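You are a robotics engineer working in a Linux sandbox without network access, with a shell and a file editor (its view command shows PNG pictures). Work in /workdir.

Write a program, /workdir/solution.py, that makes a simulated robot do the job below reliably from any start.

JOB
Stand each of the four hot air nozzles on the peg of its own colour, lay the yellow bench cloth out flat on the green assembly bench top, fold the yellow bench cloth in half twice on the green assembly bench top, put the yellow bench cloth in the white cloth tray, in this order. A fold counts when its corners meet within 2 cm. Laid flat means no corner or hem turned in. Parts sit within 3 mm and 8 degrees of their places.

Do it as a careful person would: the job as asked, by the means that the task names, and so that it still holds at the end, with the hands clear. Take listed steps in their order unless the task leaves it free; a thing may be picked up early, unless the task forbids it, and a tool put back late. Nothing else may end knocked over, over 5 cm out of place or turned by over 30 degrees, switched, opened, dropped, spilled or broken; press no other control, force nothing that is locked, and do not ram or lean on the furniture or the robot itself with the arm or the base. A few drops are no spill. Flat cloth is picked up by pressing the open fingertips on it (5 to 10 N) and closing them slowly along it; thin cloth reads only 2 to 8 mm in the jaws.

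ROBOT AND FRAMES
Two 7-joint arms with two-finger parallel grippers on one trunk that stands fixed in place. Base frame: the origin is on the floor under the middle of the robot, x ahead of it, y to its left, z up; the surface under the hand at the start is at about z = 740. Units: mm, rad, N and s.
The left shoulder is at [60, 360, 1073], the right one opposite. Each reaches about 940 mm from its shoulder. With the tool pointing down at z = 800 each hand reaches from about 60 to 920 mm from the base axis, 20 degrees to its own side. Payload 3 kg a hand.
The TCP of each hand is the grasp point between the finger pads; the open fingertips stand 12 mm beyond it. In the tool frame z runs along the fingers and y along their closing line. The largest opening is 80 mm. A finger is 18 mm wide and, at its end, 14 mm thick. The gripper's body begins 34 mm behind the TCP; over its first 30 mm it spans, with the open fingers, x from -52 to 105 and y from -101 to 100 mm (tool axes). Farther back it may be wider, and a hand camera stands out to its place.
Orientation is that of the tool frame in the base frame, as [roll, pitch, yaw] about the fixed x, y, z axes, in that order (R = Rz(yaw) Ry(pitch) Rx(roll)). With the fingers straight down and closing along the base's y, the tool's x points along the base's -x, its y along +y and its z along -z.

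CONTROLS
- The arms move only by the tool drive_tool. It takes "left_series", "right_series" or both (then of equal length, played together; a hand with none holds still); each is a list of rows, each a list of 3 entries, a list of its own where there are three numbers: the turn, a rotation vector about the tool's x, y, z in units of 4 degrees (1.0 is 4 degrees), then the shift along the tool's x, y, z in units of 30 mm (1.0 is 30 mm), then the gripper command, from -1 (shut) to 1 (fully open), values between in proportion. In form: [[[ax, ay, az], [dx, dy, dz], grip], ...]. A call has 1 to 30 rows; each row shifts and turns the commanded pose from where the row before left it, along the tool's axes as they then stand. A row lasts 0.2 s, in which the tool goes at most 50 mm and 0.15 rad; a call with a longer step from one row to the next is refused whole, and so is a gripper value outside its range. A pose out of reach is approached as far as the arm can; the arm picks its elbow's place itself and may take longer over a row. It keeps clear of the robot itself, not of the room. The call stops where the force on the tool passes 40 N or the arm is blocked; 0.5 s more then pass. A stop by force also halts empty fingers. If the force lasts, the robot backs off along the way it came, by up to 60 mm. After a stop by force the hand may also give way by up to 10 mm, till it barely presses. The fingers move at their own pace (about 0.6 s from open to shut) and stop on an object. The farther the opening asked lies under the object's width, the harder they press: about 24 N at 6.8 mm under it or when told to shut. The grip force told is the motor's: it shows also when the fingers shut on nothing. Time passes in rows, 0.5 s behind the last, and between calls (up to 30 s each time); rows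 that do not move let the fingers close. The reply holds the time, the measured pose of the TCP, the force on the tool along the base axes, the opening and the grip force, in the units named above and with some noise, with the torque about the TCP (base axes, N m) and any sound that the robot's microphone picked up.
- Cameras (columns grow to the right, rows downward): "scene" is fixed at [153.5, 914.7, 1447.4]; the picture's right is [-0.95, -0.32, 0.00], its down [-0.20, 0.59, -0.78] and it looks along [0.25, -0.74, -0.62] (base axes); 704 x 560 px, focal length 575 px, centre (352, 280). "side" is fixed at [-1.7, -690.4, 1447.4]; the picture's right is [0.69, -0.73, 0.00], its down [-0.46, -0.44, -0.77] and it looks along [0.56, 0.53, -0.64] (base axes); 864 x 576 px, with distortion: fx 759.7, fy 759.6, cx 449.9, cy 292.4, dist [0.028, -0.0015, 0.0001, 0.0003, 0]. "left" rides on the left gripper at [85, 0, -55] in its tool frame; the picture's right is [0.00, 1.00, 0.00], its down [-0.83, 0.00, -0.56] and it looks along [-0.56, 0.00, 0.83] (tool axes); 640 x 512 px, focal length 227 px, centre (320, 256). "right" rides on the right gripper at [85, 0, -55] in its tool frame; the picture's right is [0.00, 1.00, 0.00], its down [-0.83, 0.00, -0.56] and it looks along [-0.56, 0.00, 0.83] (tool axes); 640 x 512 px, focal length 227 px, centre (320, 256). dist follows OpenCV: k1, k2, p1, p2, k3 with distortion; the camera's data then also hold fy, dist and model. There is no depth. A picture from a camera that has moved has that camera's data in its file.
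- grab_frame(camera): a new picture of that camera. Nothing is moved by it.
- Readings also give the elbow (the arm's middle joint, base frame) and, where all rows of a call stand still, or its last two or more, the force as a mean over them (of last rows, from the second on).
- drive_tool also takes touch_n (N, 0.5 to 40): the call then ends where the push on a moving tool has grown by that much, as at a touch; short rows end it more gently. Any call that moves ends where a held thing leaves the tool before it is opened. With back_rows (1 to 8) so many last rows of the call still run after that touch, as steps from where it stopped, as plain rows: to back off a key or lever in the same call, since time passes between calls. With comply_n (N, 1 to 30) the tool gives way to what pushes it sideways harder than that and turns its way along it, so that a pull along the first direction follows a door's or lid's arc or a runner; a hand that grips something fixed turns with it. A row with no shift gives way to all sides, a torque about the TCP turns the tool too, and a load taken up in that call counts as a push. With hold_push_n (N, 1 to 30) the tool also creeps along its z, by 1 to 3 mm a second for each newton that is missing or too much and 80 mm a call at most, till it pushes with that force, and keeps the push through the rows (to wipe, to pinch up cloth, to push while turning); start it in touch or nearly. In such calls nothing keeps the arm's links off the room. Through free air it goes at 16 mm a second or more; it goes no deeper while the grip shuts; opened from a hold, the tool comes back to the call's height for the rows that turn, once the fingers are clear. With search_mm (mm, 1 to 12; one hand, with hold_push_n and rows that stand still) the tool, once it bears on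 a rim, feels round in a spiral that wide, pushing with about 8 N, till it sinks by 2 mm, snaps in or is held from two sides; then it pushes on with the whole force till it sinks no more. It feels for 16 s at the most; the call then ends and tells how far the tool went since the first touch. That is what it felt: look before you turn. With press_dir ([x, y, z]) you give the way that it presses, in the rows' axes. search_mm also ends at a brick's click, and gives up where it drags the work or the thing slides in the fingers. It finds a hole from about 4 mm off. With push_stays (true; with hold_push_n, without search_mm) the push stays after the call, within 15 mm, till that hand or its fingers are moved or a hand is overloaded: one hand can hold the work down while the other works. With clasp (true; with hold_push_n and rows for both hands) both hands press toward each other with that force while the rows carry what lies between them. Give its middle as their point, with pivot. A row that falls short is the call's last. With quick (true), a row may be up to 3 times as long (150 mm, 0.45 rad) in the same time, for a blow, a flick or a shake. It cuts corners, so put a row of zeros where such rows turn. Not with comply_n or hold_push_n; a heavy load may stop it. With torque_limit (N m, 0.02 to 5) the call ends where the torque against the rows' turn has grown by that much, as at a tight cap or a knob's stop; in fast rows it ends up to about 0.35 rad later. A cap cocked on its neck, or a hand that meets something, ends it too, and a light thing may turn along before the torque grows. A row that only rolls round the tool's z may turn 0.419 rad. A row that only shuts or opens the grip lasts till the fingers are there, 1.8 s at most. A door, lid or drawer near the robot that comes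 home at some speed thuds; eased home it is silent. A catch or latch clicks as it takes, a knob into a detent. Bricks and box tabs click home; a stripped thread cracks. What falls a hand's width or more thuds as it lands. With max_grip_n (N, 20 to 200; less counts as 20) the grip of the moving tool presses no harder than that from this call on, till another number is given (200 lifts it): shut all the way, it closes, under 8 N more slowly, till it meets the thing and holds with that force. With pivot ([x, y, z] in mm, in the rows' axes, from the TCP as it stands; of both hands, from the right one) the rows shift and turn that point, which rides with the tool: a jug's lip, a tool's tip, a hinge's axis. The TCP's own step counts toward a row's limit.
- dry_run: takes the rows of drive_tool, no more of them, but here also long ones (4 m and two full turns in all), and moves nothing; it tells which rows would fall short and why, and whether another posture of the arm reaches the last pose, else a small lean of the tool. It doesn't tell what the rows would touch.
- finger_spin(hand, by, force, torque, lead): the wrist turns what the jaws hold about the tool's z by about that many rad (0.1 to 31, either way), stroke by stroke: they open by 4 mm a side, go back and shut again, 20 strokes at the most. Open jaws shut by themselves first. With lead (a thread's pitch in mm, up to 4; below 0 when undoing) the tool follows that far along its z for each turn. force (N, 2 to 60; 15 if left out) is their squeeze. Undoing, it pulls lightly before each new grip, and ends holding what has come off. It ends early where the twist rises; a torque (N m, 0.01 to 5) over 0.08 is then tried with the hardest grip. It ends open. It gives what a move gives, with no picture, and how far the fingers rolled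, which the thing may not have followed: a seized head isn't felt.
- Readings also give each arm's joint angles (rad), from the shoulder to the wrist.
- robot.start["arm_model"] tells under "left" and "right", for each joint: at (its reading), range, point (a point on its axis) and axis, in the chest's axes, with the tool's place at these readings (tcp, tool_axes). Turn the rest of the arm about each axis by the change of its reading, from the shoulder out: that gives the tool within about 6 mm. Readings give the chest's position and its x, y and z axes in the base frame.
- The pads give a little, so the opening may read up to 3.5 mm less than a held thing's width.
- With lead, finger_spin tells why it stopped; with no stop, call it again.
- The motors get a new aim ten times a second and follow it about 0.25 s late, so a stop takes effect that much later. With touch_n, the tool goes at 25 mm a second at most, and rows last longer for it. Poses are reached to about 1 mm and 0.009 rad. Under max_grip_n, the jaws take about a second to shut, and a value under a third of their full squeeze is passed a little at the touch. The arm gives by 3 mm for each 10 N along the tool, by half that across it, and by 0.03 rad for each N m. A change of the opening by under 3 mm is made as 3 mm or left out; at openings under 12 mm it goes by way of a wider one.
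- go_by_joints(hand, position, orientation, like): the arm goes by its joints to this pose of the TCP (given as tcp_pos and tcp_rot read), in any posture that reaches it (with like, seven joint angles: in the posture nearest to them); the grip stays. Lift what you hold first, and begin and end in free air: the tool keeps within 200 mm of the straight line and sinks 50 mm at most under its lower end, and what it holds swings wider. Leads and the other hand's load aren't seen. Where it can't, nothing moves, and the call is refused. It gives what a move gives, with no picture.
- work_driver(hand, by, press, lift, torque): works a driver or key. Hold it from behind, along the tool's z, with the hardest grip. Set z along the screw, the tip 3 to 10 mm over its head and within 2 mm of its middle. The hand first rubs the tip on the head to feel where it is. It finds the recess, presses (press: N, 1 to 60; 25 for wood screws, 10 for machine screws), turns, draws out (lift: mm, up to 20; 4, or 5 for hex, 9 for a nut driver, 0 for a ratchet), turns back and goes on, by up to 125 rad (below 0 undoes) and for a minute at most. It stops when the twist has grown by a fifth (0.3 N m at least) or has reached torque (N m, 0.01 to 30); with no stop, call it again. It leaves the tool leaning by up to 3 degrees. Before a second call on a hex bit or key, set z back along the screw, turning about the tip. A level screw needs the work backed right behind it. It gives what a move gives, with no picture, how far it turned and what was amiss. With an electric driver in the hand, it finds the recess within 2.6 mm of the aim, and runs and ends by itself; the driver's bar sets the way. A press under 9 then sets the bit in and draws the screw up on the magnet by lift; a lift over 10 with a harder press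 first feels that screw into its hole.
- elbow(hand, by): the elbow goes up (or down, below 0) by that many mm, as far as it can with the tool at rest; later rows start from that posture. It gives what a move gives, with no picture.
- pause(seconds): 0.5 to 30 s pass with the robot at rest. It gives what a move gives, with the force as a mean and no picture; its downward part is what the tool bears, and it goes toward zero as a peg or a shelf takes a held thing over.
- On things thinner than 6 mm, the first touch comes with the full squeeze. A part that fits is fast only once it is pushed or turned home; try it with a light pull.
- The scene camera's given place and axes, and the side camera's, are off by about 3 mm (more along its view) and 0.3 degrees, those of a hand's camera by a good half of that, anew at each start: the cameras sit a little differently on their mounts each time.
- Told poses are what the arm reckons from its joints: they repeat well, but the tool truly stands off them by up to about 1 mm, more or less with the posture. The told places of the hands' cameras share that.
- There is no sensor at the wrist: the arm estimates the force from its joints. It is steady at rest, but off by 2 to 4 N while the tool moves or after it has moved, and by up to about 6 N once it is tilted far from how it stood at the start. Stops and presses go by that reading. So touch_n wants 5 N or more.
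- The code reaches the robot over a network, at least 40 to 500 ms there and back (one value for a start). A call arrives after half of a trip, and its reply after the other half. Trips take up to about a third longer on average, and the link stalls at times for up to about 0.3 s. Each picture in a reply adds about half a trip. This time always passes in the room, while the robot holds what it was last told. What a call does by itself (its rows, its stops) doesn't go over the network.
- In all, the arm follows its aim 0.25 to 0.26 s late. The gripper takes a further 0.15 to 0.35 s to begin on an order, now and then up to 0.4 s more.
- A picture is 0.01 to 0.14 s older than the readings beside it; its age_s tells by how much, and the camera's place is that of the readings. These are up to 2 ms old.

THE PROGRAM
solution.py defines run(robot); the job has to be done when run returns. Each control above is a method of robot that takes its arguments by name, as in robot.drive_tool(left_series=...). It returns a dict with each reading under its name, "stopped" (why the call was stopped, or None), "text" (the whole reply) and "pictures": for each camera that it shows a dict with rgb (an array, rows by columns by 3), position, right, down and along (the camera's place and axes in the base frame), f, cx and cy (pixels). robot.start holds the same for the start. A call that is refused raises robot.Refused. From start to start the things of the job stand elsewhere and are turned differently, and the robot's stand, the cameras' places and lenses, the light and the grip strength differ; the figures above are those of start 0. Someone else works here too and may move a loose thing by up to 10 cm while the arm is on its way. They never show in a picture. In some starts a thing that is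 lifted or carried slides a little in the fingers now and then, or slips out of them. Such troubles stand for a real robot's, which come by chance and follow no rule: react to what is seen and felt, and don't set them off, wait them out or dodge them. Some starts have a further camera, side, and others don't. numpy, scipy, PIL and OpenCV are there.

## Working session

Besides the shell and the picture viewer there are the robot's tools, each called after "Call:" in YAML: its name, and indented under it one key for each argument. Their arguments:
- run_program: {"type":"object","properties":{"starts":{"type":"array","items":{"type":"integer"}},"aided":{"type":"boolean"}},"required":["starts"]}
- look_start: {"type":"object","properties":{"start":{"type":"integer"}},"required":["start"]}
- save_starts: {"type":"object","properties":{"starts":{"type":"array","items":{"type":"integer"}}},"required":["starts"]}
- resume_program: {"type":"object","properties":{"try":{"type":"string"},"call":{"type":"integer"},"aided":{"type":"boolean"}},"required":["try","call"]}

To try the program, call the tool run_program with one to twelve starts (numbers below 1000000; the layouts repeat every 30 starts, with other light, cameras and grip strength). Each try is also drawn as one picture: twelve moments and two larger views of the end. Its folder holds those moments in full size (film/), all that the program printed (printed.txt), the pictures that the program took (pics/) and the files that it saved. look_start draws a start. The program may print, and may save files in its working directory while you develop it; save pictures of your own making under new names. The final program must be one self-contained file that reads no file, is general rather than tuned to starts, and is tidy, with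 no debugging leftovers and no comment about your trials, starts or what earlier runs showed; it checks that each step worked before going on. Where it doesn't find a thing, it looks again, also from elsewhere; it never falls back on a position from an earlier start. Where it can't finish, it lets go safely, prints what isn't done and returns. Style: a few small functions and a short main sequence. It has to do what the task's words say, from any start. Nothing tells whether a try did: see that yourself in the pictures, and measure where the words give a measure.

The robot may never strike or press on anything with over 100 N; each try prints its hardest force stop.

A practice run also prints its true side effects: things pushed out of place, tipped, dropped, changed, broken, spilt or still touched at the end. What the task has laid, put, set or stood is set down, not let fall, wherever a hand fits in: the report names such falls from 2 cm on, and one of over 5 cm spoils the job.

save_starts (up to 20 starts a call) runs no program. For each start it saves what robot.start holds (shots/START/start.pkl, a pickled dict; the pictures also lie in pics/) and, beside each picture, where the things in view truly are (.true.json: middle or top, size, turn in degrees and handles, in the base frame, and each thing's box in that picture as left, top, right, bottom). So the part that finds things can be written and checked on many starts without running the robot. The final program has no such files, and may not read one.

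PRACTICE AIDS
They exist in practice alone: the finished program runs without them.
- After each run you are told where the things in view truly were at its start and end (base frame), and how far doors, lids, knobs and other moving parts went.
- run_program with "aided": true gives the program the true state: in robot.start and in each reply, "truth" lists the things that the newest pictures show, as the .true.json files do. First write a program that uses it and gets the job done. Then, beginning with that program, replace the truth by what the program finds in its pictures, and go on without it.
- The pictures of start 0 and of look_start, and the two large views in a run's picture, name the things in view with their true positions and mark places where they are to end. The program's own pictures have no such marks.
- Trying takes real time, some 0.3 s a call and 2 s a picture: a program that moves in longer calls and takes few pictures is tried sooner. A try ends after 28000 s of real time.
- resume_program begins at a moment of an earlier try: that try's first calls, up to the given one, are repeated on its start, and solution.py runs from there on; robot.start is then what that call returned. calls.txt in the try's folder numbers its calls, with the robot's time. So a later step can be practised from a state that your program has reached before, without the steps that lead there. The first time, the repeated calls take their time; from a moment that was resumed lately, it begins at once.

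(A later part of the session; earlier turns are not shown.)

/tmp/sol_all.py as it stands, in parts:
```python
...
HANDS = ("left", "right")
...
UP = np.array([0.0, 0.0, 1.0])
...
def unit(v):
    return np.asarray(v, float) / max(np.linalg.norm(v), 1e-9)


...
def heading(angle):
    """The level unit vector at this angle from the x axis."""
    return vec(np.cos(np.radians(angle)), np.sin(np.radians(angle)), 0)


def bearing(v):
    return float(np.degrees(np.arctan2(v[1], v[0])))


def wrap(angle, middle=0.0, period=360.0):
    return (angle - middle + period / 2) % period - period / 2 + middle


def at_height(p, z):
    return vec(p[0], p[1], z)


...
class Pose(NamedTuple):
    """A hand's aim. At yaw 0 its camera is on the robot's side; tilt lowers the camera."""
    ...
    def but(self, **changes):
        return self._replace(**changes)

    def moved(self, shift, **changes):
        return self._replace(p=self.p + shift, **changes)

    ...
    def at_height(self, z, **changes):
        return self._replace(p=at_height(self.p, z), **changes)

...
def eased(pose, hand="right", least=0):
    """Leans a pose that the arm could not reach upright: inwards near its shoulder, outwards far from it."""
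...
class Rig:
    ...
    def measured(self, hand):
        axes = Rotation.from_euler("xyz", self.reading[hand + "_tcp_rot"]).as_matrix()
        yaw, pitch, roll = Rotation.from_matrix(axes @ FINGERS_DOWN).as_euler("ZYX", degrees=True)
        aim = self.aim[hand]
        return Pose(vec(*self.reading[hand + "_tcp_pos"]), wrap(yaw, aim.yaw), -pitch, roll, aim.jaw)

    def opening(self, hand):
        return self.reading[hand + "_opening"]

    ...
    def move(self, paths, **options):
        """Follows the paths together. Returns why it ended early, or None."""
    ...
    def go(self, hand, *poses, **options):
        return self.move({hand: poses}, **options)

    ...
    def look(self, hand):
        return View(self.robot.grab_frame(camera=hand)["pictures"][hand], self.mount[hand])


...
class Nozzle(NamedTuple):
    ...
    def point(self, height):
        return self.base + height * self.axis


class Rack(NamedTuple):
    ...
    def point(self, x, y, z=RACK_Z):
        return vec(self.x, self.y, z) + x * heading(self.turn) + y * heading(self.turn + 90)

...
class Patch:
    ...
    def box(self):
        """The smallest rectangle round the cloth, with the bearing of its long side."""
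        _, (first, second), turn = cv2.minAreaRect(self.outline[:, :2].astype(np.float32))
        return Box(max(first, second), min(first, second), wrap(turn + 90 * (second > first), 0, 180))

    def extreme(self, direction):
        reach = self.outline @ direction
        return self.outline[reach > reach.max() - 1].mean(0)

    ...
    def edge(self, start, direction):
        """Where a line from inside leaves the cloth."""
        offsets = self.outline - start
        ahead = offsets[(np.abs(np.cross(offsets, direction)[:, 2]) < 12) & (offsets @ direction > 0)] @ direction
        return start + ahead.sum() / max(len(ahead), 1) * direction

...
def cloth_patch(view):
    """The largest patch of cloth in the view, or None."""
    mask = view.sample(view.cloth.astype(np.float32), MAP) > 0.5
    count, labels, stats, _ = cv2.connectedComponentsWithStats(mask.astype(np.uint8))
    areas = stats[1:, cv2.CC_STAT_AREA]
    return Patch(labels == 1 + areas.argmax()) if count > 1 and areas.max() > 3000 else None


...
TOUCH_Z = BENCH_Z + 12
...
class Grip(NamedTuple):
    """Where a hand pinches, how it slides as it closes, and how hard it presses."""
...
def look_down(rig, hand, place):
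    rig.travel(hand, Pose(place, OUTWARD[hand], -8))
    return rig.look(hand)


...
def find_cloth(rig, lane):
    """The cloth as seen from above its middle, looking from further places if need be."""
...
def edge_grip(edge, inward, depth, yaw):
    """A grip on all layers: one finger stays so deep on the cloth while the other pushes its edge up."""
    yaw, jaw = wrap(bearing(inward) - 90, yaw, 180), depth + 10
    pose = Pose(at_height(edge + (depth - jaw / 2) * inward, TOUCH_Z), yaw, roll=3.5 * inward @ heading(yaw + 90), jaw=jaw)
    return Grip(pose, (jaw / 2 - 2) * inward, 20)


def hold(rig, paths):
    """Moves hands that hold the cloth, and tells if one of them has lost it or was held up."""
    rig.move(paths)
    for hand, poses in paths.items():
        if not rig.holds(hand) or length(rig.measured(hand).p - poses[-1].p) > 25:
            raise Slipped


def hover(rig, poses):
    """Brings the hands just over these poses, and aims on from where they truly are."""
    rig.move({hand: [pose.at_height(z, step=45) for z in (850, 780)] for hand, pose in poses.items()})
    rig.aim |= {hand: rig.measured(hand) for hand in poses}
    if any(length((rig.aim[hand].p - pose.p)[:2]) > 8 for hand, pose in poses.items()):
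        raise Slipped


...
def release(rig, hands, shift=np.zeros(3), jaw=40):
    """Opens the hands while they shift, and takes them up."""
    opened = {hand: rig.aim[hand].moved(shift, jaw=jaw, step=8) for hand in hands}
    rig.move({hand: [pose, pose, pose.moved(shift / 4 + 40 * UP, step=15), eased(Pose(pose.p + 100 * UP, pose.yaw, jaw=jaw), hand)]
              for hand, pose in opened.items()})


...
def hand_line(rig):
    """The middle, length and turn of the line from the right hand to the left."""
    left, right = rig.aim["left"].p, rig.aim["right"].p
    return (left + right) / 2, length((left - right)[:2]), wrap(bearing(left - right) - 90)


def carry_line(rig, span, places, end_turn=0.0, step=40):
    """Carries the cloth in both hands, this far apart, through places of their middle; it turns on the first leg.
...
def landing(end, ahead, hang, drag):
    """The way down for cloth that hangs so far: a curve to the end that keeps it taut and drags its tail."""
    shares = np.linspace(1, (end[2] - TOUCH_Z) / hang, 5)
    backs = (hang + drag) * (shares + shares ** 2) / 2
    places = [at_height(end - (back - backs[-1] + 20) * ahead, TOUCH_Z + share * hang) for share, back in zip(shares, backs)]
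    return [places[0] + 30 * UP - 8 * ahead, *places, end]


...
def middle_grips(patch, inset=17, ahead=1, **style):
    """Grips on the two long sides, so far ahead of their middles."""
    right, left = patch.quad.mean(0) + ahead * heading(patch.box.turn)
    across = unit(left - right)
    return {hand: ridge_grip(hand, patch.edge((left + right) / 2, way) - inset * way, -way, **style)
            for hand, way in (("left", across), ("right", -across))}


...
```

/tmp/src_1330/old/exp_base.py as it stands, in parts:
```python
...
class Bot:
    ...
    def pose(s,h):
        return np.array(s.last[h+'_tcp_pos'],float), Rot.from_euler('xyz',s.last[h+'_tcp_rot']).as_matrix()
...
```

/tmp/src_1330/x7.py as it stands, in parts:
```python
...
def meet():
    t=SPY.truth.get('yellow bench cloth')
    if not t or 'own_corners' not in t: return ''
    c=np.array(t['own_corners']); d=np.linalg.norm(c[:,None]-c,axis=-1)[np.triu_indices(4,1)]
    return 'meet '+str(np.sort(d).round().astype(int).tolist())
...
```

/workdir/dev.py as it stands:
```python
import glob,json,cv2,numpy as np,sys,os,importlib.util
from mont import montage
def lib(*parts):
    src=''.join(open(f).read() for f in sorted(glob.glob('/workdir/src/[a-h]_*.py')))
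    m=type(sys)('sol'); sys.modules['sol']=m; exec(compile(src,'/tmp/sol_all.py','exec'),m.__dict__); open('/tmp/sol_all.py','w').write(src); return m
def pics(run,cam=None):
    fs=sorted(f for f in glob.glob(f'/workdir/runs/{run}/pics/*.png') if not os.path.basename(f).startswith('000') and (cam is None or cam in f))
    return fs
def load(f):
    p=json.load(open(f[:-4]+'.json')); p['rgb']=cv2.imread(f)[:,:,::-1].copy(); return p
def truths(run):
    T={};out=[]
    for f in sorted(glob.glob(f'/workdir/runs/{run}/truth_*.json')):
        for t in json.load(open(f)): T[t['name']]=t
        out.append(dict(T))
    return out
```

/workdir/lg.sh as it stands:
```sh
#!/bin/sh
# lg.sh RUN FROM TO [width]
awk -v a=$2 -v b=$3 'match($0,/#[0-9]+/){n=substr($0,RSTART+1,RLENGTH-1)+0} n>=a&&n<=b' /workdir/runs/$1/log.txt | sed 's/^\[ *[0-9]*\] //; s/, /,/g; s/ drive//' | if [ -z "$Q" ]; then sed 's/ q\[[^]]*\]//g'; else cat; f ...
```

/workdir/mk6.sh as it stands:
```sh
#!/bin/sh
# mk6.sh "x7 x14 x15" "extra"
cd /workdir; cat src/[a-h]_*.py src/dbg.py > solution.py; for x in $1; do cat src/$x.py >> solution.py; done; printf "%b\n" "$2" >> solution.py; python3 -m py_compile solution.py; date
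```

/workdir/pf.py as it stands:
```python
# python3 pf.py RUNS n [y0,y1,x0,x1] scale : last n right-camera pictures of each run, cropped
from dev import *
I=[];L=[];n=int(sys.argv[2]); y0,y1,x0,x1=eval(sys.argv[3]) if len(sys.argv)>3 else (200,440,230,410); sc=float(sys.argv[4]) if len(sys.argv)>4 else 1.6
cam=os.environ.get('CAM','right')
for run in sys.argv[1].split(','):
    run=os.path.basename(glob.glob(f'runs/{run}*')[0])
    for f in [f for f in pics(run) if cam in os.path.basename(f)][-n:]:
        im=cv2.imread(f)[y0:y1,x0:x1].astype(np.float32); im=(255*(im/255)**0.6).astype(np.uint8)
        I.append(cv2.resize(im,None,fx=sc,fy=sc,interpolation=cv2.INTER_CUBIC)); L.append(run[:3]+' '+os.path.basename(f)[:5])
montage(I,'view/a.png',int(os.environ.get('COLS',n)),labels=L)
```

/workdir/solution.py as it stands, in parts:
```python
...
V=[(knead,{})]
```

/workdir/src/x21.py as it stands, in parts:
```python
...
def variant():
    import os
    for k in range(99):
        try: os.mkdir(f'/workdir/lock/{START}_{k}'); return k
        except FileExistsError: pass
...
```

View /workdir/view/a.png

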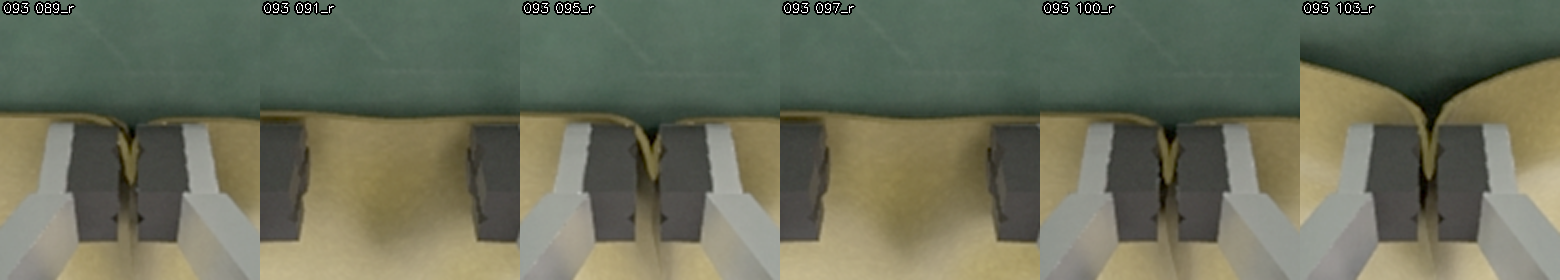

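```bash
cd /workdir && cat > src/x30.py <<'E'
AMONG=(16,)
def rel(tag,patch):
    c=np.array(SPY.truth['yellow bench cloth']['own_corners']); a=heading(wrap(patch.box.turn+90,45,180)); b=np.cross(UP,a)
    print(tag,np.round(patch.box),str(((c-at_height(c.mean(0),740))@np.array([a,b,UP]).T).round().astype(int).tolist()).replace(', ',','),meet())
def kpinch(rig,grips,need,pushes,snapper=None,cam='right'):
    hover(rig, {hand: grip.pose for hand, grip in grips.items()})
    rig.move({hand: [grip.pose.at_height(760, step=8)] for hand, grip in grips.items()}, touch_n=12)
    for hand,grip in grips.items():
        for k,push in enumerate(pushes):
            if k: rig.go(hand,*[rig.aim[hand].but(jaw=grip.pose.jaw)]*3)
            rig.go(hand,*[rig.aim[hand]]*4,*[rig.aim[hand].but(jaw=0)]*2,hold_push_n=push); print(hand[0],push,rig.opening(hand),end='; ')
            if snapper: snapper()
            if rig.opening(hand)>need[hand]: break
    print()
    hold(rig, {hand: [rig.aim[hand].moved(25 * UP, step=13)] for hand in grips})
    rig.aim |= {hand: rig.measured(hand) for hand in grips}
def fold2(rig,lane,patch,inset=12):
    grips=middle_grips(patch,inset,0)
    kpinch(rig,dict(reversed(grips.items())),{'left':2,'right':3.4},(7,5,10,7))
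    middle, span, turn = hand_line(rig)
    places = landing(lane.point(280, 15, 765), heading(30), 150, 50)
    carry_line(rig, span+3, [at_height(middle, places[0][2])], turn, 30)
    carry_line(rig, span+3, places, 30, 30)
    release(rig, HANDS, 8 * heading(30)); patch=find_cloth(rig,lane); rel('fold2',patch); return patch
def stow2(rig,lane,patch,inset=29,off=0,jaw=36,pushes=(7,5,10,14),need=5.5):
    tray=lane.tray; b=heading(wrap(patch.box.turn,135,180)); e=patch.edge(patch.middle+off*np.cross(b,UP),b)
    grip=Grip(Pose(at_height(e-inset*b,TOUCH_Z),wrap(bearing(b)-90,-150,180),jaw=jaw),0*b)
    kpinch(rig,{'left':grip},{'left':need},pushes,lambda:rig.look('left'))
    start=rig.aim['left']; rig.look('left')
    places = landing(tray.point(-74+inset-17, off-12, 770), heading(tray.turn + 180), 210-inset, 15)
    lift = [Pose(at_height(start.p - back * b, z), start.yaw, jaw=0, step=25) for back, z in ((40, 860), (120, 1010))]
    lower = [Pose(place, tray.turn - 90, jaw=0, step=22) for place in (at_height(places[0], 1010), *places)]
    for path in (lift, lower): hold(rig, {"left": [eased(pose, "left") for pose in path]})
    release(rig, ["left"], 8*heading(tray.turn+180))
    patch=cloth_patch(look_down(rig,'left',lane.tray.point(0,0,1000))); rel('tray',patch)
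def experiment(rig,lane,patch):
    v,f,w=V[variant()]; print(v,f.__name__,w); f(rig,lane,fold2(rig,lane,patch,**v),**w)
E
rm -rf lock/*; ./mk6.sh "x7 x21 x30" "V=[({},stow2,{})]"
```

```text
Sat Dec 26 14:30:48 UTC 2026
```

Call:
resume_program:
  try: "088_start16"
  call: 61
  aided: true

```text
start 16: the program ran to its end; ended at 208 s after 26 calls; force stops 0; side effects: none; picture: runs/094_start16/film.png
truly, at the start (base frame, mm): fine nozzle middle [527.0, -242.0, 769.0], turned 98.0 degrees; small nozzle middle [530.0, -377.0, 769.0], turned 6.0 degrees; medium nozzle middle [456.0, -273.0, 769.0], turned -49.0 degrees; wide nozzle middle [398.0, -364.0, 752.0], turned 36.0 degrees; yellow bench cloth middle [544.0, 4.0, 762.0], its own corners [[601.0, 38.0, 741.0], [632.0, -42.0, 755.0], [493.0, -63.0, 741.0], [553.0, 114.0, 741.0]], 17% lying open; green assembly bench top top [700.0, 60.0, 740.0], turned -90.0 degrees; white cloth tray top [592.0, 370.0, 744.0], turned 76.0 degrees; nozzle panel middle [535.0, -300.0, 744.0], turned -90.0 degrees; nozzle rack middle [585.0, -300.0, 760.0], turned -90.0 degrees; cloth tray middle [592.0, 370.0, 755.0], turned -104.0 degrees
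truly, at the end (base frame, mm): fine nozzle middle [527.0, -242.0, 769.0], turned 98.0 degrees; small nozzle middle [530.0, -377.0, 769.0], turned 6.0 degrees; medium nozzle middle [456.0, -273.0, 769.0], turned -49.0 degrees; wide nozzle middle [398.0, -364.0, 752.0], turned 36.0 degrees; yellow bench cloth middle [636.0, 350.0, 758.0], its own corners [[762.0, 307.0, 741.0], [655.0, 269.0, 745.0], [668.0, 260.0, 745.0], [766.0, 319.0, 752.0]], 29% lying open; green assembly bench top top [700.0, 60.0, 740.0], turned -90.0 degrees; white cloth tray top [592.0, 370.0, 744.0], turned 76.0 degrees; cloth tray middle [592.0, 370.0, 755.0], turned -104.0 degrees; nozzle panel middle [535.0, -300.0, 744.0], turned -90.0 degrees; nozzle rack middle [585.0, -300.0, 760.0], turned -90.0 degrees
{} stow2 {}
r 7 3.6; l 7 4.3; 
fold2 [218. 158. -61.] [[1,0,3],[-5,4,2],[-3,-1,3],[7,-3,2]] meet [4, 6, 7, 7, 10, 14]
l 7 4.3; l 5 8.9; 
tray [287. 172.  -9.] [[26,-46,1],[-29,54,5],[-36,40,5],[38,-48,12]] meet [16, 17, 105, 114, 115, 122]
```

```bash
cd /workdir && CAM=left COLS=4 python3 pf.py 094 7 130,440,170,470 1.2
```

```text
(no output)
```

View /workdir/view/a.png

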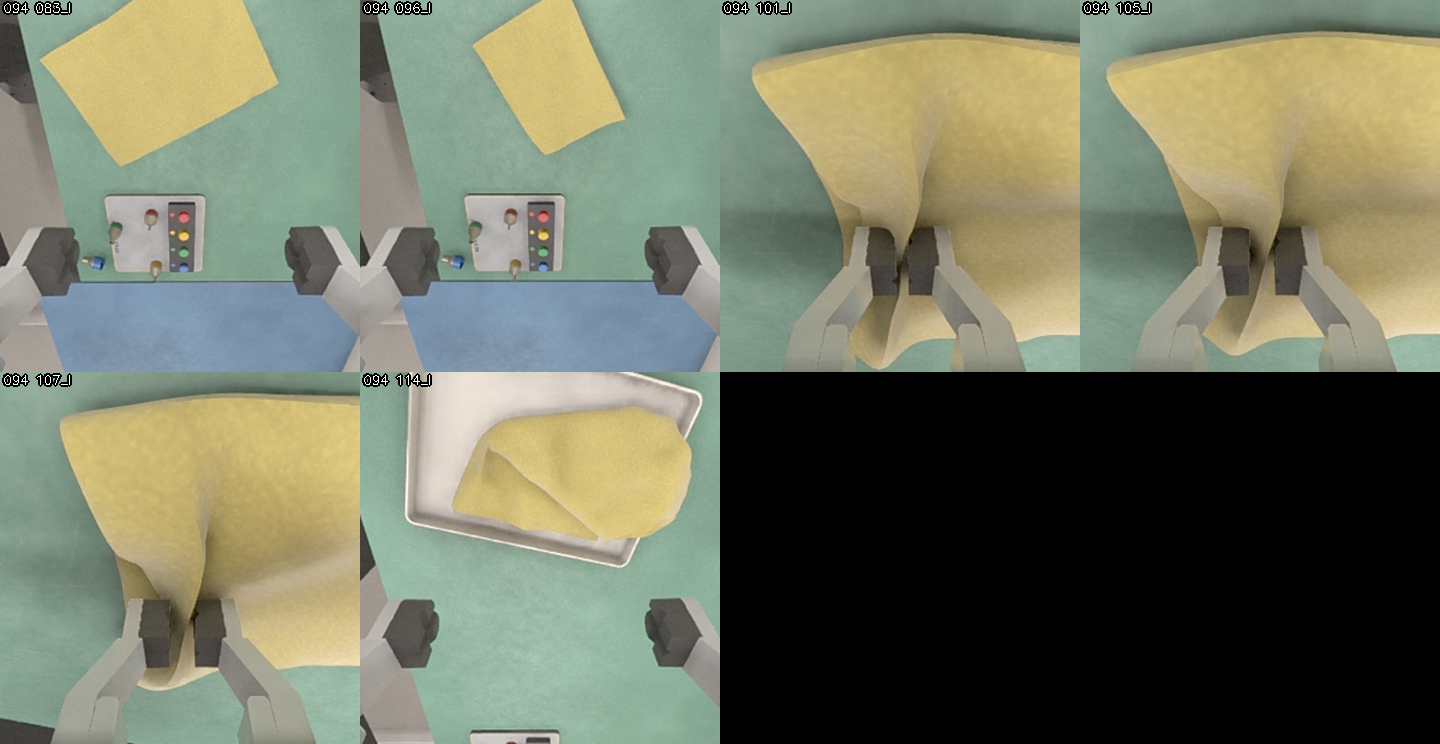

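```bash
cd /workdir && ./lg.sh 094_start16 12 26 150
```

```text
#12 t=178.0  |l [564.3,73.6,780.5] F[0.5,-1.8,-0.4] o36.3 
#13 t=179.5  |l [565.4,73.3,759.9] F[-0.5,-0.9,0.4] o36.3 
#14 t=181.7  |l [566.3,71.5,755.7] F[-1.2,-1.7,7.8] o4.3 
#15 pic left cloth [[595,-113,742],[580,-106,741],[579,-105,743],[603,-113,742]] 0.25
#16 t=184.1  |l [566.4,71.5,756.2] F[-0.4,0.0,2.5] o35.6 
#17 t=190.8  |l [566.9,71.0,755.8] F[0.0,-2.4,4.9] o8.9 
#18 pic left cloth [[595,-113,742],[580,-107,741],[579,-107,742],[603,-113,742]] 0.26
#19 t=192.0  |l [566.8,71.6,777.5] F[0.8,-1.1,0.0] o8.6 
#20 pic left cloth [[595,-113,742],[578,-105,741],[576,-105,742],[603,-113,742]] 0.26
#21 t=195.1  |l [624.3,-33.6,1009.5] F[0.5,-0.9,-2.7] o8.2 
#22 t=201.7  |l [606.9,351.6,838.1] F[1.2,0.0,0.4] o5.0 
#23 t=203.6  |l [530.2,371.3,769.9] F[0.3,-0.7,-1.9] o5.0 
#24 t=205.8  |l [522.8,373.4,870.3] F[0.7,-1.0,-0.7] o39.9 
#25 t=207.2  |l [594.1,367.5,1000.4] F[-0.4,1.0,-1.9] o79.9 
#26 pic left cloth [[762,307,741],[655,269,745],[668,260,745],[766,319,752]] 0.29
```

```bash
cd /workdir && cat >> src/x30.py <<'E'
def epinch(rig,hand,grip,need,tries):
    hover(rig,{hand:grip.pose}); rig.go(hand,grip.pose.at_height(761,step=8),touch_n=12); rig.look(hand)
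    for k,push in enumerate(tries):
        if k: rig.go(hand,rig.aim[hand].moved(2*UP),*[rig.aim[hand].moved(2*UP-grip.slide,jaw=grip.pose.jaw)]*4)
        n=8; p=rig.aim[hand]
        rig.go(hand,*[p]*5,*[p.moved(grip.slide*min(1,(i+1)/4),jaw=0) for i in range(n)],hold_push_n=push); print(push,rig.opening(hand),rig.reading[hand+'_tcp_pos'][2],end='; '); rig.look(hand)
        if rig.opening(hand)>need: break
    hold(rig, {hand: [rig.aim[hand].moved(25 * UP, step=13)]}); rig.aim[hand]=rig.measured(hand); print(rig.opening(hand)); rig.look(hand)
def stow3(rig,lane,patch,depth=32,roll=2,off=0,tries=(7,7,12),need=3.3):
    tray=lane.tray; b=heading(wrap(patch.box.turn,135,180)); e=patch.edge(patch.middle+off*np.cross(b,UP),b)
    grip=edge_grip(e,-b,depth,-150); grip=grip._replace(pose=grip.pose.but(roll=np.sign(grip.pose.roll)*roll))
    epinch(rig,'left',grip,need,tries); start=rig.aim['left']
    if rig.opening('left')<need-.3: return
    places = landing(tray.point(-78, off-12, 770), heading(tray.turn + 180), 200, 15)
    lift = [Pose(at_height(start.p - back * b, z), start.yaw, jaw=0, step=25) for back, z in ((40, 860), (120, 1010))]
    lower = [Pose(place, tray.turn - 90, jaw=0, step=22) for place in (at_height(places[0], 1010), *places)]
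    for path in (lift, lower): hold(rig, {"left": [eased(pose, "left") for pose in path]})
    release(rig, ["left"], 8*heading(tray.turn+180),30)
    patch=cloth_patch(look_down(rig,'left',lane.tray.point(0,0,1000))); rel('tray',patch)
def stow4(rig,lane,patch,depth=32,roll=2,tries=(7,7,12),need=3.3,lift=803):
    tray=lane.tray; ahead = heading(wrap(patch.box.turn + 90, 45, 180))
    edge = patch.edge(patch.middle + 85 * np.cross(UP, ahead), ahead)
    grip=edge_grip(edge, -ahead, depth, bearing(ahead) - 90); grip=grip._replace(pose=grip.pose.but(roll=np.sign(grip.pose.roll)*roll))
    epinch(rig,'left',grip,need,tries)
    way = ((190, -290, 780, -110), (185, -135, lift, -45), (-40, 25, lift, -5), (-95, 52, 768, 0))
    hold(rig, {"left": [eased(Pose(tray.point(x, y, z), tray.turn + yaw, jaw=0, step=25), "left") for x, y, z, yaw in way]})
    release(rig, ["left"], jaw=26)
    patch=cloth_patch(look_down(rig,'left',lane.tray.point(0,0,1000))); rel('tray',patch)
def experiment(rig,lane,patch):
    f,w=V[variant()]; print(f.__name__,w); f(rig,lane,patch,**w)
E
rm -rf lock/*; ./mk6.sh "x7 x21 x30" "V=[(stow3,{}),(stow4,{})]"; sed -n 70,74p runs/094_start16/calls.txt
```

```text
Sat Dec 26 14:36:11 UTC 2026
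70 173.0 s drive_tool
71 174.8 s drive_tool
72 175.0 s grab_frame
73 178.0 s drive_tool
74 179.5 s drive_tool
```

Call:
resume_program:
  try: "094_start16"
  call: 72
  aided: true

```text
start 16: the program ran to its end; ended at 200 s after 13 calls; force stops 0; side effects: none; picture: runs/095_start16/film.png
truly, at the start (base frame, mm): fine nozzle middle [527.0, -242.0, 769.0], turned 98.0 degrees; small nozzle middle [530.0, -377.0, 769.0], turned 6.0 degrees; medium nozzle middle [456.0, -273.0, 769.0], turned -49.0 degrees; wide nozzle middle [398.0, -364.0, 752.0], turned 36.0 degrees; yellow bench cloth middle [544.0, 4.0, 762.0], its own corners [[601.0, 38.0, 741.0], [632.0, -42.0, 755.0], [493.0, -63.0, 741.0], [553.0, 114.0, 741.0]], 17% lying open; green assembly bench top top [700.0, 60.0, 740.0], turned -90.0 degrees; white cloth tray top [592.0, 370.0, 744.0], turned 76.0 degrees; nozzle panel middle [535.0, -300.0, 744.0], turned -90.0 degrees; nozzle rack middle [585.0, -300.0, 760.0], turned -90.0 degrees; cloth tray middle [592.0, 370.0, 755.0], turned -104.0 degrees
truly, at the end (base frame, mm): fine nozzle middle [527.0, -242.0, 769.0], turned 98.0 degrees; small nozzle middle [530.0, -377.0, 769.0], turned 6.0 degrees; medium nozzle middle [456.0, -273.0, 769.0], turned -49.0 degrees; wide nozzle middle [398.0, -364.0, 752.0], turned 36.0 degrees; yellow bench cloth middle [617.0, 371.0, 757.0], its own corners [[759.0, 352.0, 755.0], [666.0, 297.0, 745.0], [672.0, 317.0, 747.0], [766.0, 370.0, 776.0]], 28% lying open; green assembly bench top top [700.0, 60.0, 740.0], turned -90.0 degrees; white cloth tray top [592.0, 370.0, 744.0], turned 76.0 degrees; cloth tray middle [592.0, 370.0, 755.0], turned -104.0 degrees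; nozzle panel middle [535.0, -300.0, 744.0], turned -90.0 degrees; nozzle rack middle [585.0, -300.0, 760.0], turned -90.0 degrees
stow3 {}
7 11.2 755.6; 6.3
tray [313. 161. -10.] [[25,-40,15],[-45,43,5],[-24,40,7],[44,-43,36]] meet [21, 29, 94, 109, 112, 128]
```

Call:
resume_program:
  try: "094_start16"
  call: 72
  aided: true

```text
start 16: the program ran to its end; ended at 197 s after 12 calls; force stops 0; side effects: none; picture: runs/096_start16/film.png
truly, at the start (base frame, mm): fine nozzle middle [527.0, -242.0, 769.0], turned 98.0 degrees; small nozzle middle [530.0, -377.0, 769.0], turned 6.0 degrees; medium nozzle middle [456.0, -273.0, 769.0], turned -49.0 degrees; wide nozzle middle [398.0, -364.0, 752.0], turned 36.0 degrees; yellow bench cloth middle [544.0, 4.0, 762.0], its own corners [[601.0, 38.0, 741.0], [632.0, -42.0, 755.0], [493.0, -63.0, 741.0], [553.0, 114.0, 741.0]], 17% lying open; green assembly bench top top [700.0, 60.0, 740.0], turned -90.0 degrees; white cloth tray top [592.0, 370.0, 744.0], turned 76.0 degrees; nozzle panel middle [535.0, -300.0, 744.0], turned -90.0 degrees; nozzle rack middle [585.0, -300.0, 760.0], turned -90.0 degrees; cloth tray middle [592.0, 370.0, 755.0], turned -104.0 degrees
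truly, at the end (base frame, mm): fine nozzle middle [527.0, -242.0, 769.0], turned 98.0 degrees; small nozzle middle [530.0, -377.0, 769.0], turned 6.0 degrees; medium nozzle middle [456.0, -273.0, 769.0], turned -49.0 degrees; wide nozzle middle [398.0, -364.0, 752.0], turned 36.0 degrees; yellow bench cloth middle [584.0, 370.0, 748.0], its own corners [[672.0, 283.0, 747.0], [661.0, 277.0, 746.0], [658.0, 281.0, 748.0], [678.0, 289.0, 746.0]], 26% lying open; green assembly bench top top [700.0, 60.0, 740.0], turned -90.0 degrees; white cloth tray top [592.0, 370.0, 744.0], turned 76.0 degrees; cloth tray middle [592.0, 370.0, 755.0], turned -104.0 degrees; nozzle panel middle [535.0, -300.0, 744.0], turned -90.0 degrees; nozzle rack middle [585.0, -300.0, 760.0], turned -90.0 degrees
stow4 {}
7 5.3 755.5; 5.0
tray [220. 158. -11.] [[1,-5,7],[-7,5,6],[-3,9,8],[8,-9,6]] meet [5, 9, 13, 14, 21, 22]
```

```bash
cd /workdir && CAM=left COLS=5 python3 pf.py 095,096 5 130,440,170,470 1.0
```

```text
(no output)
```

View /workdir/view/a.png

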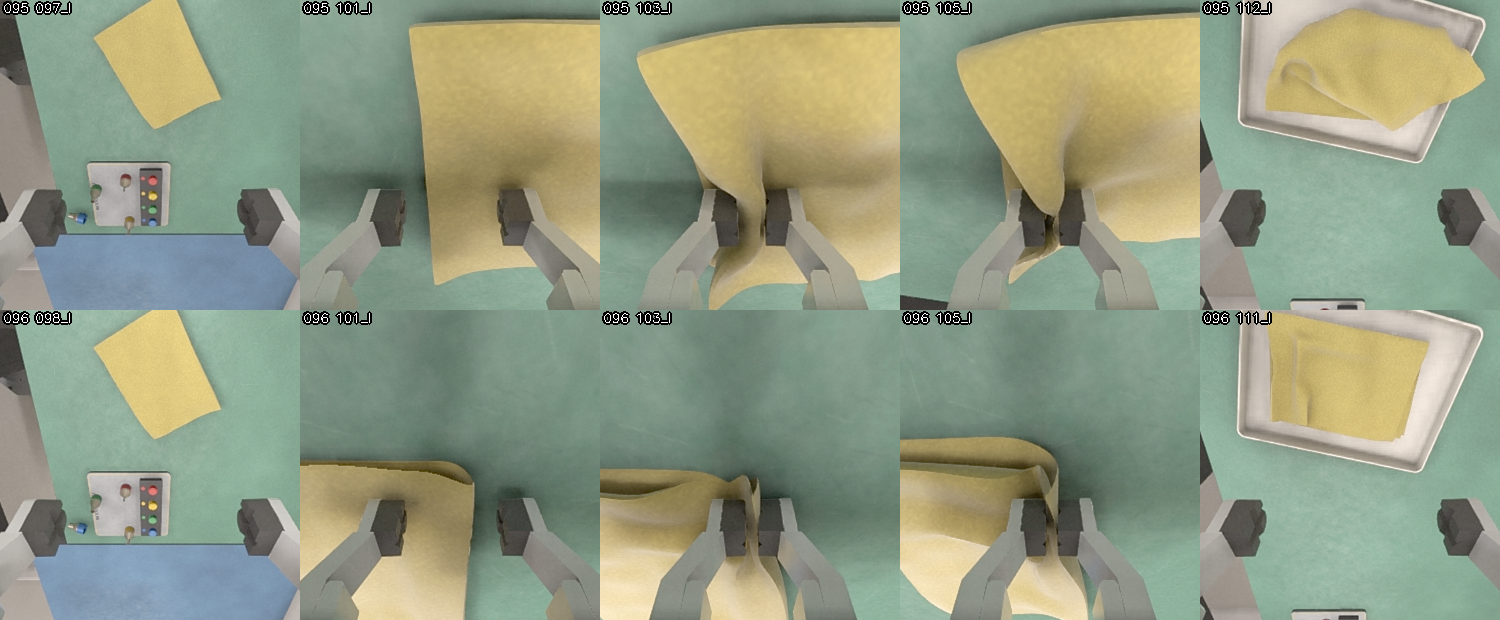

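```bash
cd /workdir && ./lg.sh 096_start16 1 14 150; cat runs/094_start16/printed.txt | head -3; ./lg.sh 094_start16 11 11 150
```

```text
#1 t=177.4  |l [618.8,110.8,779.8] F[0.1,-0.7,-0.5] o41.6 
#2 t=178.8  |l [618.8,111.5,761.1] F[2.1,-0.9,0.1] o41.6 
#3 pic left cloth [[595,-114,743],[588,-113,742],[592,-117,743],[602,-114,742]] 0.27
#4 t=182.3  |l [604.0,103.1,755.5] F[0.7,0.3,6.8] o5.3 
#5 pic left cloth [[598,-112,743],[590,-111,742],[594,-114,743],[604,-112,742]] 0.25
#6 t=183.6  |l [601.6,102.4,776.0] F[1.1,0.0,-1.7] o5.0 
#7 pic left cloth [[598,-112,743],[590,-111,742],[594,-113,743],[605,-112,742]] 0.25
#8 t=190.4  |l [560.5,401.4,804.6] F[0.7,-1.2,-1.2] o4.6 
#9 t=191.6  |l [514.8,442.2,768.6] F[1.0,-2.8,-0.6] o4.6 
#10 t=194.1  |l [514.4,441.6,868.4] F[-0.2,-1.0,-1.6] o25.4 
#11 t=196.9  |l [594.8,367.3,1001.2] F[-0.4,-1.3,-1.0] o79.5 
#12 pic left cloth [[672,283,747],[661,277,746],[658,281,748],[678,289,746]] 0.26
{} stow2 {}
r 7 3.6; l 7 4.3; 
fold2 [218. 158. -61.] [[1,0,3],[-5,4,2],[-3,-1,3],[7,-3,2]] meet [4, 6, 7, 7, 10, 14]
#11 pic left cloth [[595,-114,743],[588,-113,742],[592,-117,743],[602,-114,742]] 0.27
   SEE box [217.7,157.6,-60.9] mid [602.9,5.0] area 33261 blunt 3/3/9/-1 flaw 154/148/203/215 L [206.9,215.3] W [150.1,145.6] [2]  meet [4,6,7,7,10,14
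```

```bash
cd /workdir && cat >> src/x30.py <<'E'
def stow5(rig,lane,patch,depth=32,roll=2,tries=(7,7,12),need=3.3,h=880,diag=False,full=False):
    tray=lane.tray; a = heading(wrap(patch.box.turn + 90, 45, 180)); b=np.cross(UP,a)
    out=unit(a+b) if diag else a; edge=patch.extreme(out)-2*out if diag else patch.edge(patch.middle + 85 * b, a)
    grip=edge_grip(edge, -out, depth, bearing(a) - 90); grip=grip._replace(pose=grip.pose.but(roll=np.sign(grip.pose.roll)*roll))
    epinch(rig,'left',grip,need,tries); p=rig.aim['left']; dy=45*diag
    end=tray.point(-95, 52, 768); ahead=heading(tray.turn+145); d=unit(patch.middle-p.p); d[2]=0
    P=lambda q,yaw:eased(Pose(q,yaw,jaw=0,step=25),'left')
    if full:
        places=landing(end,ahead,235,25)
        hold(rig,{'left':[P(at_height(p.p+40*d,860),p.yaw),P(at_height(p.p+130*d,1040),p.yaw),P(at_height(places[0],1040),tray.turn+dy)]}); rig.look('left')
        hold(rig,{'left':[P(q,tray.turn+dy) for q in places]})
    else:
        r=h-755; back=0.55*r+15
        way=[P(tray.point(190,-290,780),tray.turn-110+dy),P(tray.point(185,-135,h),tray.turn-45+dy),P(at_height(end-back*ahead,h),tray.turn-5+dy)]
        hold(rig,{'left':way}); rig.look('left')
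        hold(rig,{'left':[P(at_height(end-(0.15*r+15)*ahead,755+r/2),tray.turn+dy),P(end-15*ahead,tray.turn+dy),P(end,tray.turn+dy)]})
    release(rig, ["left"], jaw=26)
    patch=cloth_patch(look_down(rig,'left',lane.tray.point(0,0,1000))); rel('tray',patch)
E
rm -rf lock/*; ./mk6.sh "x7 x21 x30" "V=[(stow5,dict(h=880)),(stow5,dict(full=True,diag=True))]"
```

```text
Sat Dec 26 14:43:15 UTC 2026
```

Call:
resume_program:
  try: "094_start16"
  call: 72
  aided: true

```text
start 16: the program ran to its end; ended at 205 s after 13 calls; force stops 0; side effects: none; picture: runs/097_start16/film.png
truly, at the start (base frame, mm): fine nozzle middle [527.0, -242.0, 769.0], turned 98.0 degrees; small nozzle middle [530.0, -377.0, 769.0], turned 6.0 degrees; medium nozzle middle [456.0, -273.0, 769.0], turned -49.0 degrees; wide nozzle middle [398.0, -364.0, 752.0], turned 36.0 degrees; yellow bench cloth middle [544.0, 4.0, 762.0], its own corners [[601.0, 38.0, 741.0], [632.0, -42.0, 755.0], [493.0, -63.0, 741.0], [553.0, 114.0, 741.0]], 17% lying open; green assembly bench top top [700.0, 60.0, 740.0], turned -90.0 degrees; white cloth tray top [592.0, 370.0, 744.0], turned 76.0 degrees; nozzle panel middle [535.0, -300.0, 744.0], turned -90.0 degrees; nozzle rack middle [585.0, -300.0, 760.0], turned -90.0 degrees; cloth tray middle [592.0, 370.0, 755.0], turned -104.0 degrees
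truly, at the end (base frame, mm): fine nozzle middle [527.0, -242.0, 769.0], turned 98.0 degrees; small nozzle middle [530.0, -377.0, 769.0], turned 6.0 degrees; medium nozzle middle [456.0, -273.0, 769.0], turned -49.0 degrees; wide nozzle middle [398.0, -364.0, 752.0], turned 36.0 degrees; yellow bench cloth middle [584.0, 378.0, 753.0], its own corners [[662.0, 287.0, 747.0], [648.0, 278.0, 745.0], [655.0, 280.0, 747.0], [661.0, 294.0, 745.0]], 23% lying open; green assembly bench top top [700.0, 60.0, 740.0], turned -90.0 degrees; white cloth tray top [592.0, 370.0, 744.0], turned 76.0 degrees; cloth tray middle [592.0, 370.0, 755.0], turned -104.0 degrees; nozzle panel middle [535.0, -300.0, 744.0], turned -90.0 degrees; nozzle rack middle [585.0, -300.0, 760.0], turned -90.0 degrees
stow5 {'h': 880}
7 5.0 755.1; 5.0
tray [214. 160. -10.] [[3,-5,7],[-8,7,5],[-5,1,7],[10,-3,5]] meet [7, 8, 10, 15, 17, 21]
```

Call:
resume_program:
  try: "094_start16"
  call: 72
  aided: true

```text
start 16: the program ran to its end; ended at 202 s after 13 calls; force stops 0; side effects: none; picture: runs/098_start16/film.png
truly, at the start (base frame, mm): fine nozzle middle [527.0, -242.0, 769.0], turned 98.0 degrees; small nozzle middle [530.0, -377.0, 769.0], turned 6.0 degrees; medium nozzle middle [456.0, -273.0, 769.0], turned -49.0 degrees; wide nozzle middle [398.0, -364.0, 752.0], turned 36.0 degrees; yellow bench cloth middle [544.0, 4.0, 762.0], its own corners [[601.0, 38.0, 741.0], [632.0, -42.0, 755.0], [493.0, -63.0, 741.0], [553.0, 114.0, 741.0]], 17% lying open; green assembly bench top top [700.0, 60.0, 740.0], turned -90.0 degrees; white cloth tray top [592.0, 370.0, 744.0], turned 76.0 degrees; nozzle panel middle [535.0, -300.0, 744.0], turned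 -90.0 degrees; nozzle rack middle [585.0, -300.0, 760.0], turned -90.0 degrees; cloth tray middle [592.0, 370.0, 755.0], turned -104.0 degrees
truly, at the end (base frame, mm): fine nozzle middle [527.0, -242.0, 769.0], turned 98.0 degrees; small nozzle middle [530.0, -377.0, 769.0], turned 6.0 degrees; medium nozzle middle [456.0, -273.0, 769.0], turned -49.0 degrees; wide nozzle middle [398.0, -364.0, 752.0], turned 36.0 degrees; yellow bench cloth middle [594.0, 378.0, 755.0], its own corners [[708.0, 342.0, 750.0], [702.0, 350.0, 750.0], [694.0, 326.0, 745.0], [707.0, 347.0, 757.0]], 18% lying open; green assembly bench top top [700.0, 60.0, 740.0], turned -90.0 degrees; white cloth tray top [592.0, 370.0, 744.0], turned 76.0 degrees; cloth tray middle [592.0, 370.0, 755.0], turned -104.0 degrees; nozzle panel middle [535.0, -300.0, 744.0], turned -90.0 degrees; nozzle rack middle [585.0, -300.0, 760.0], turned -90.0 degrees
stow5 {'full': True, 'diag': True}
7 4.6 755.2; 4.6
tray [184. 183.  16.] [[-1,-5,10],[9,-2,10],[-12,13,5],[4,-6,17]] meet [9, 9, 10, 22, 26, 27]
```

```bash
cd /workdir && CAM=left COLS=4 python3 pf.py 097,098 4 40,440,140,500 1.0
```

```text
(no output)
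```

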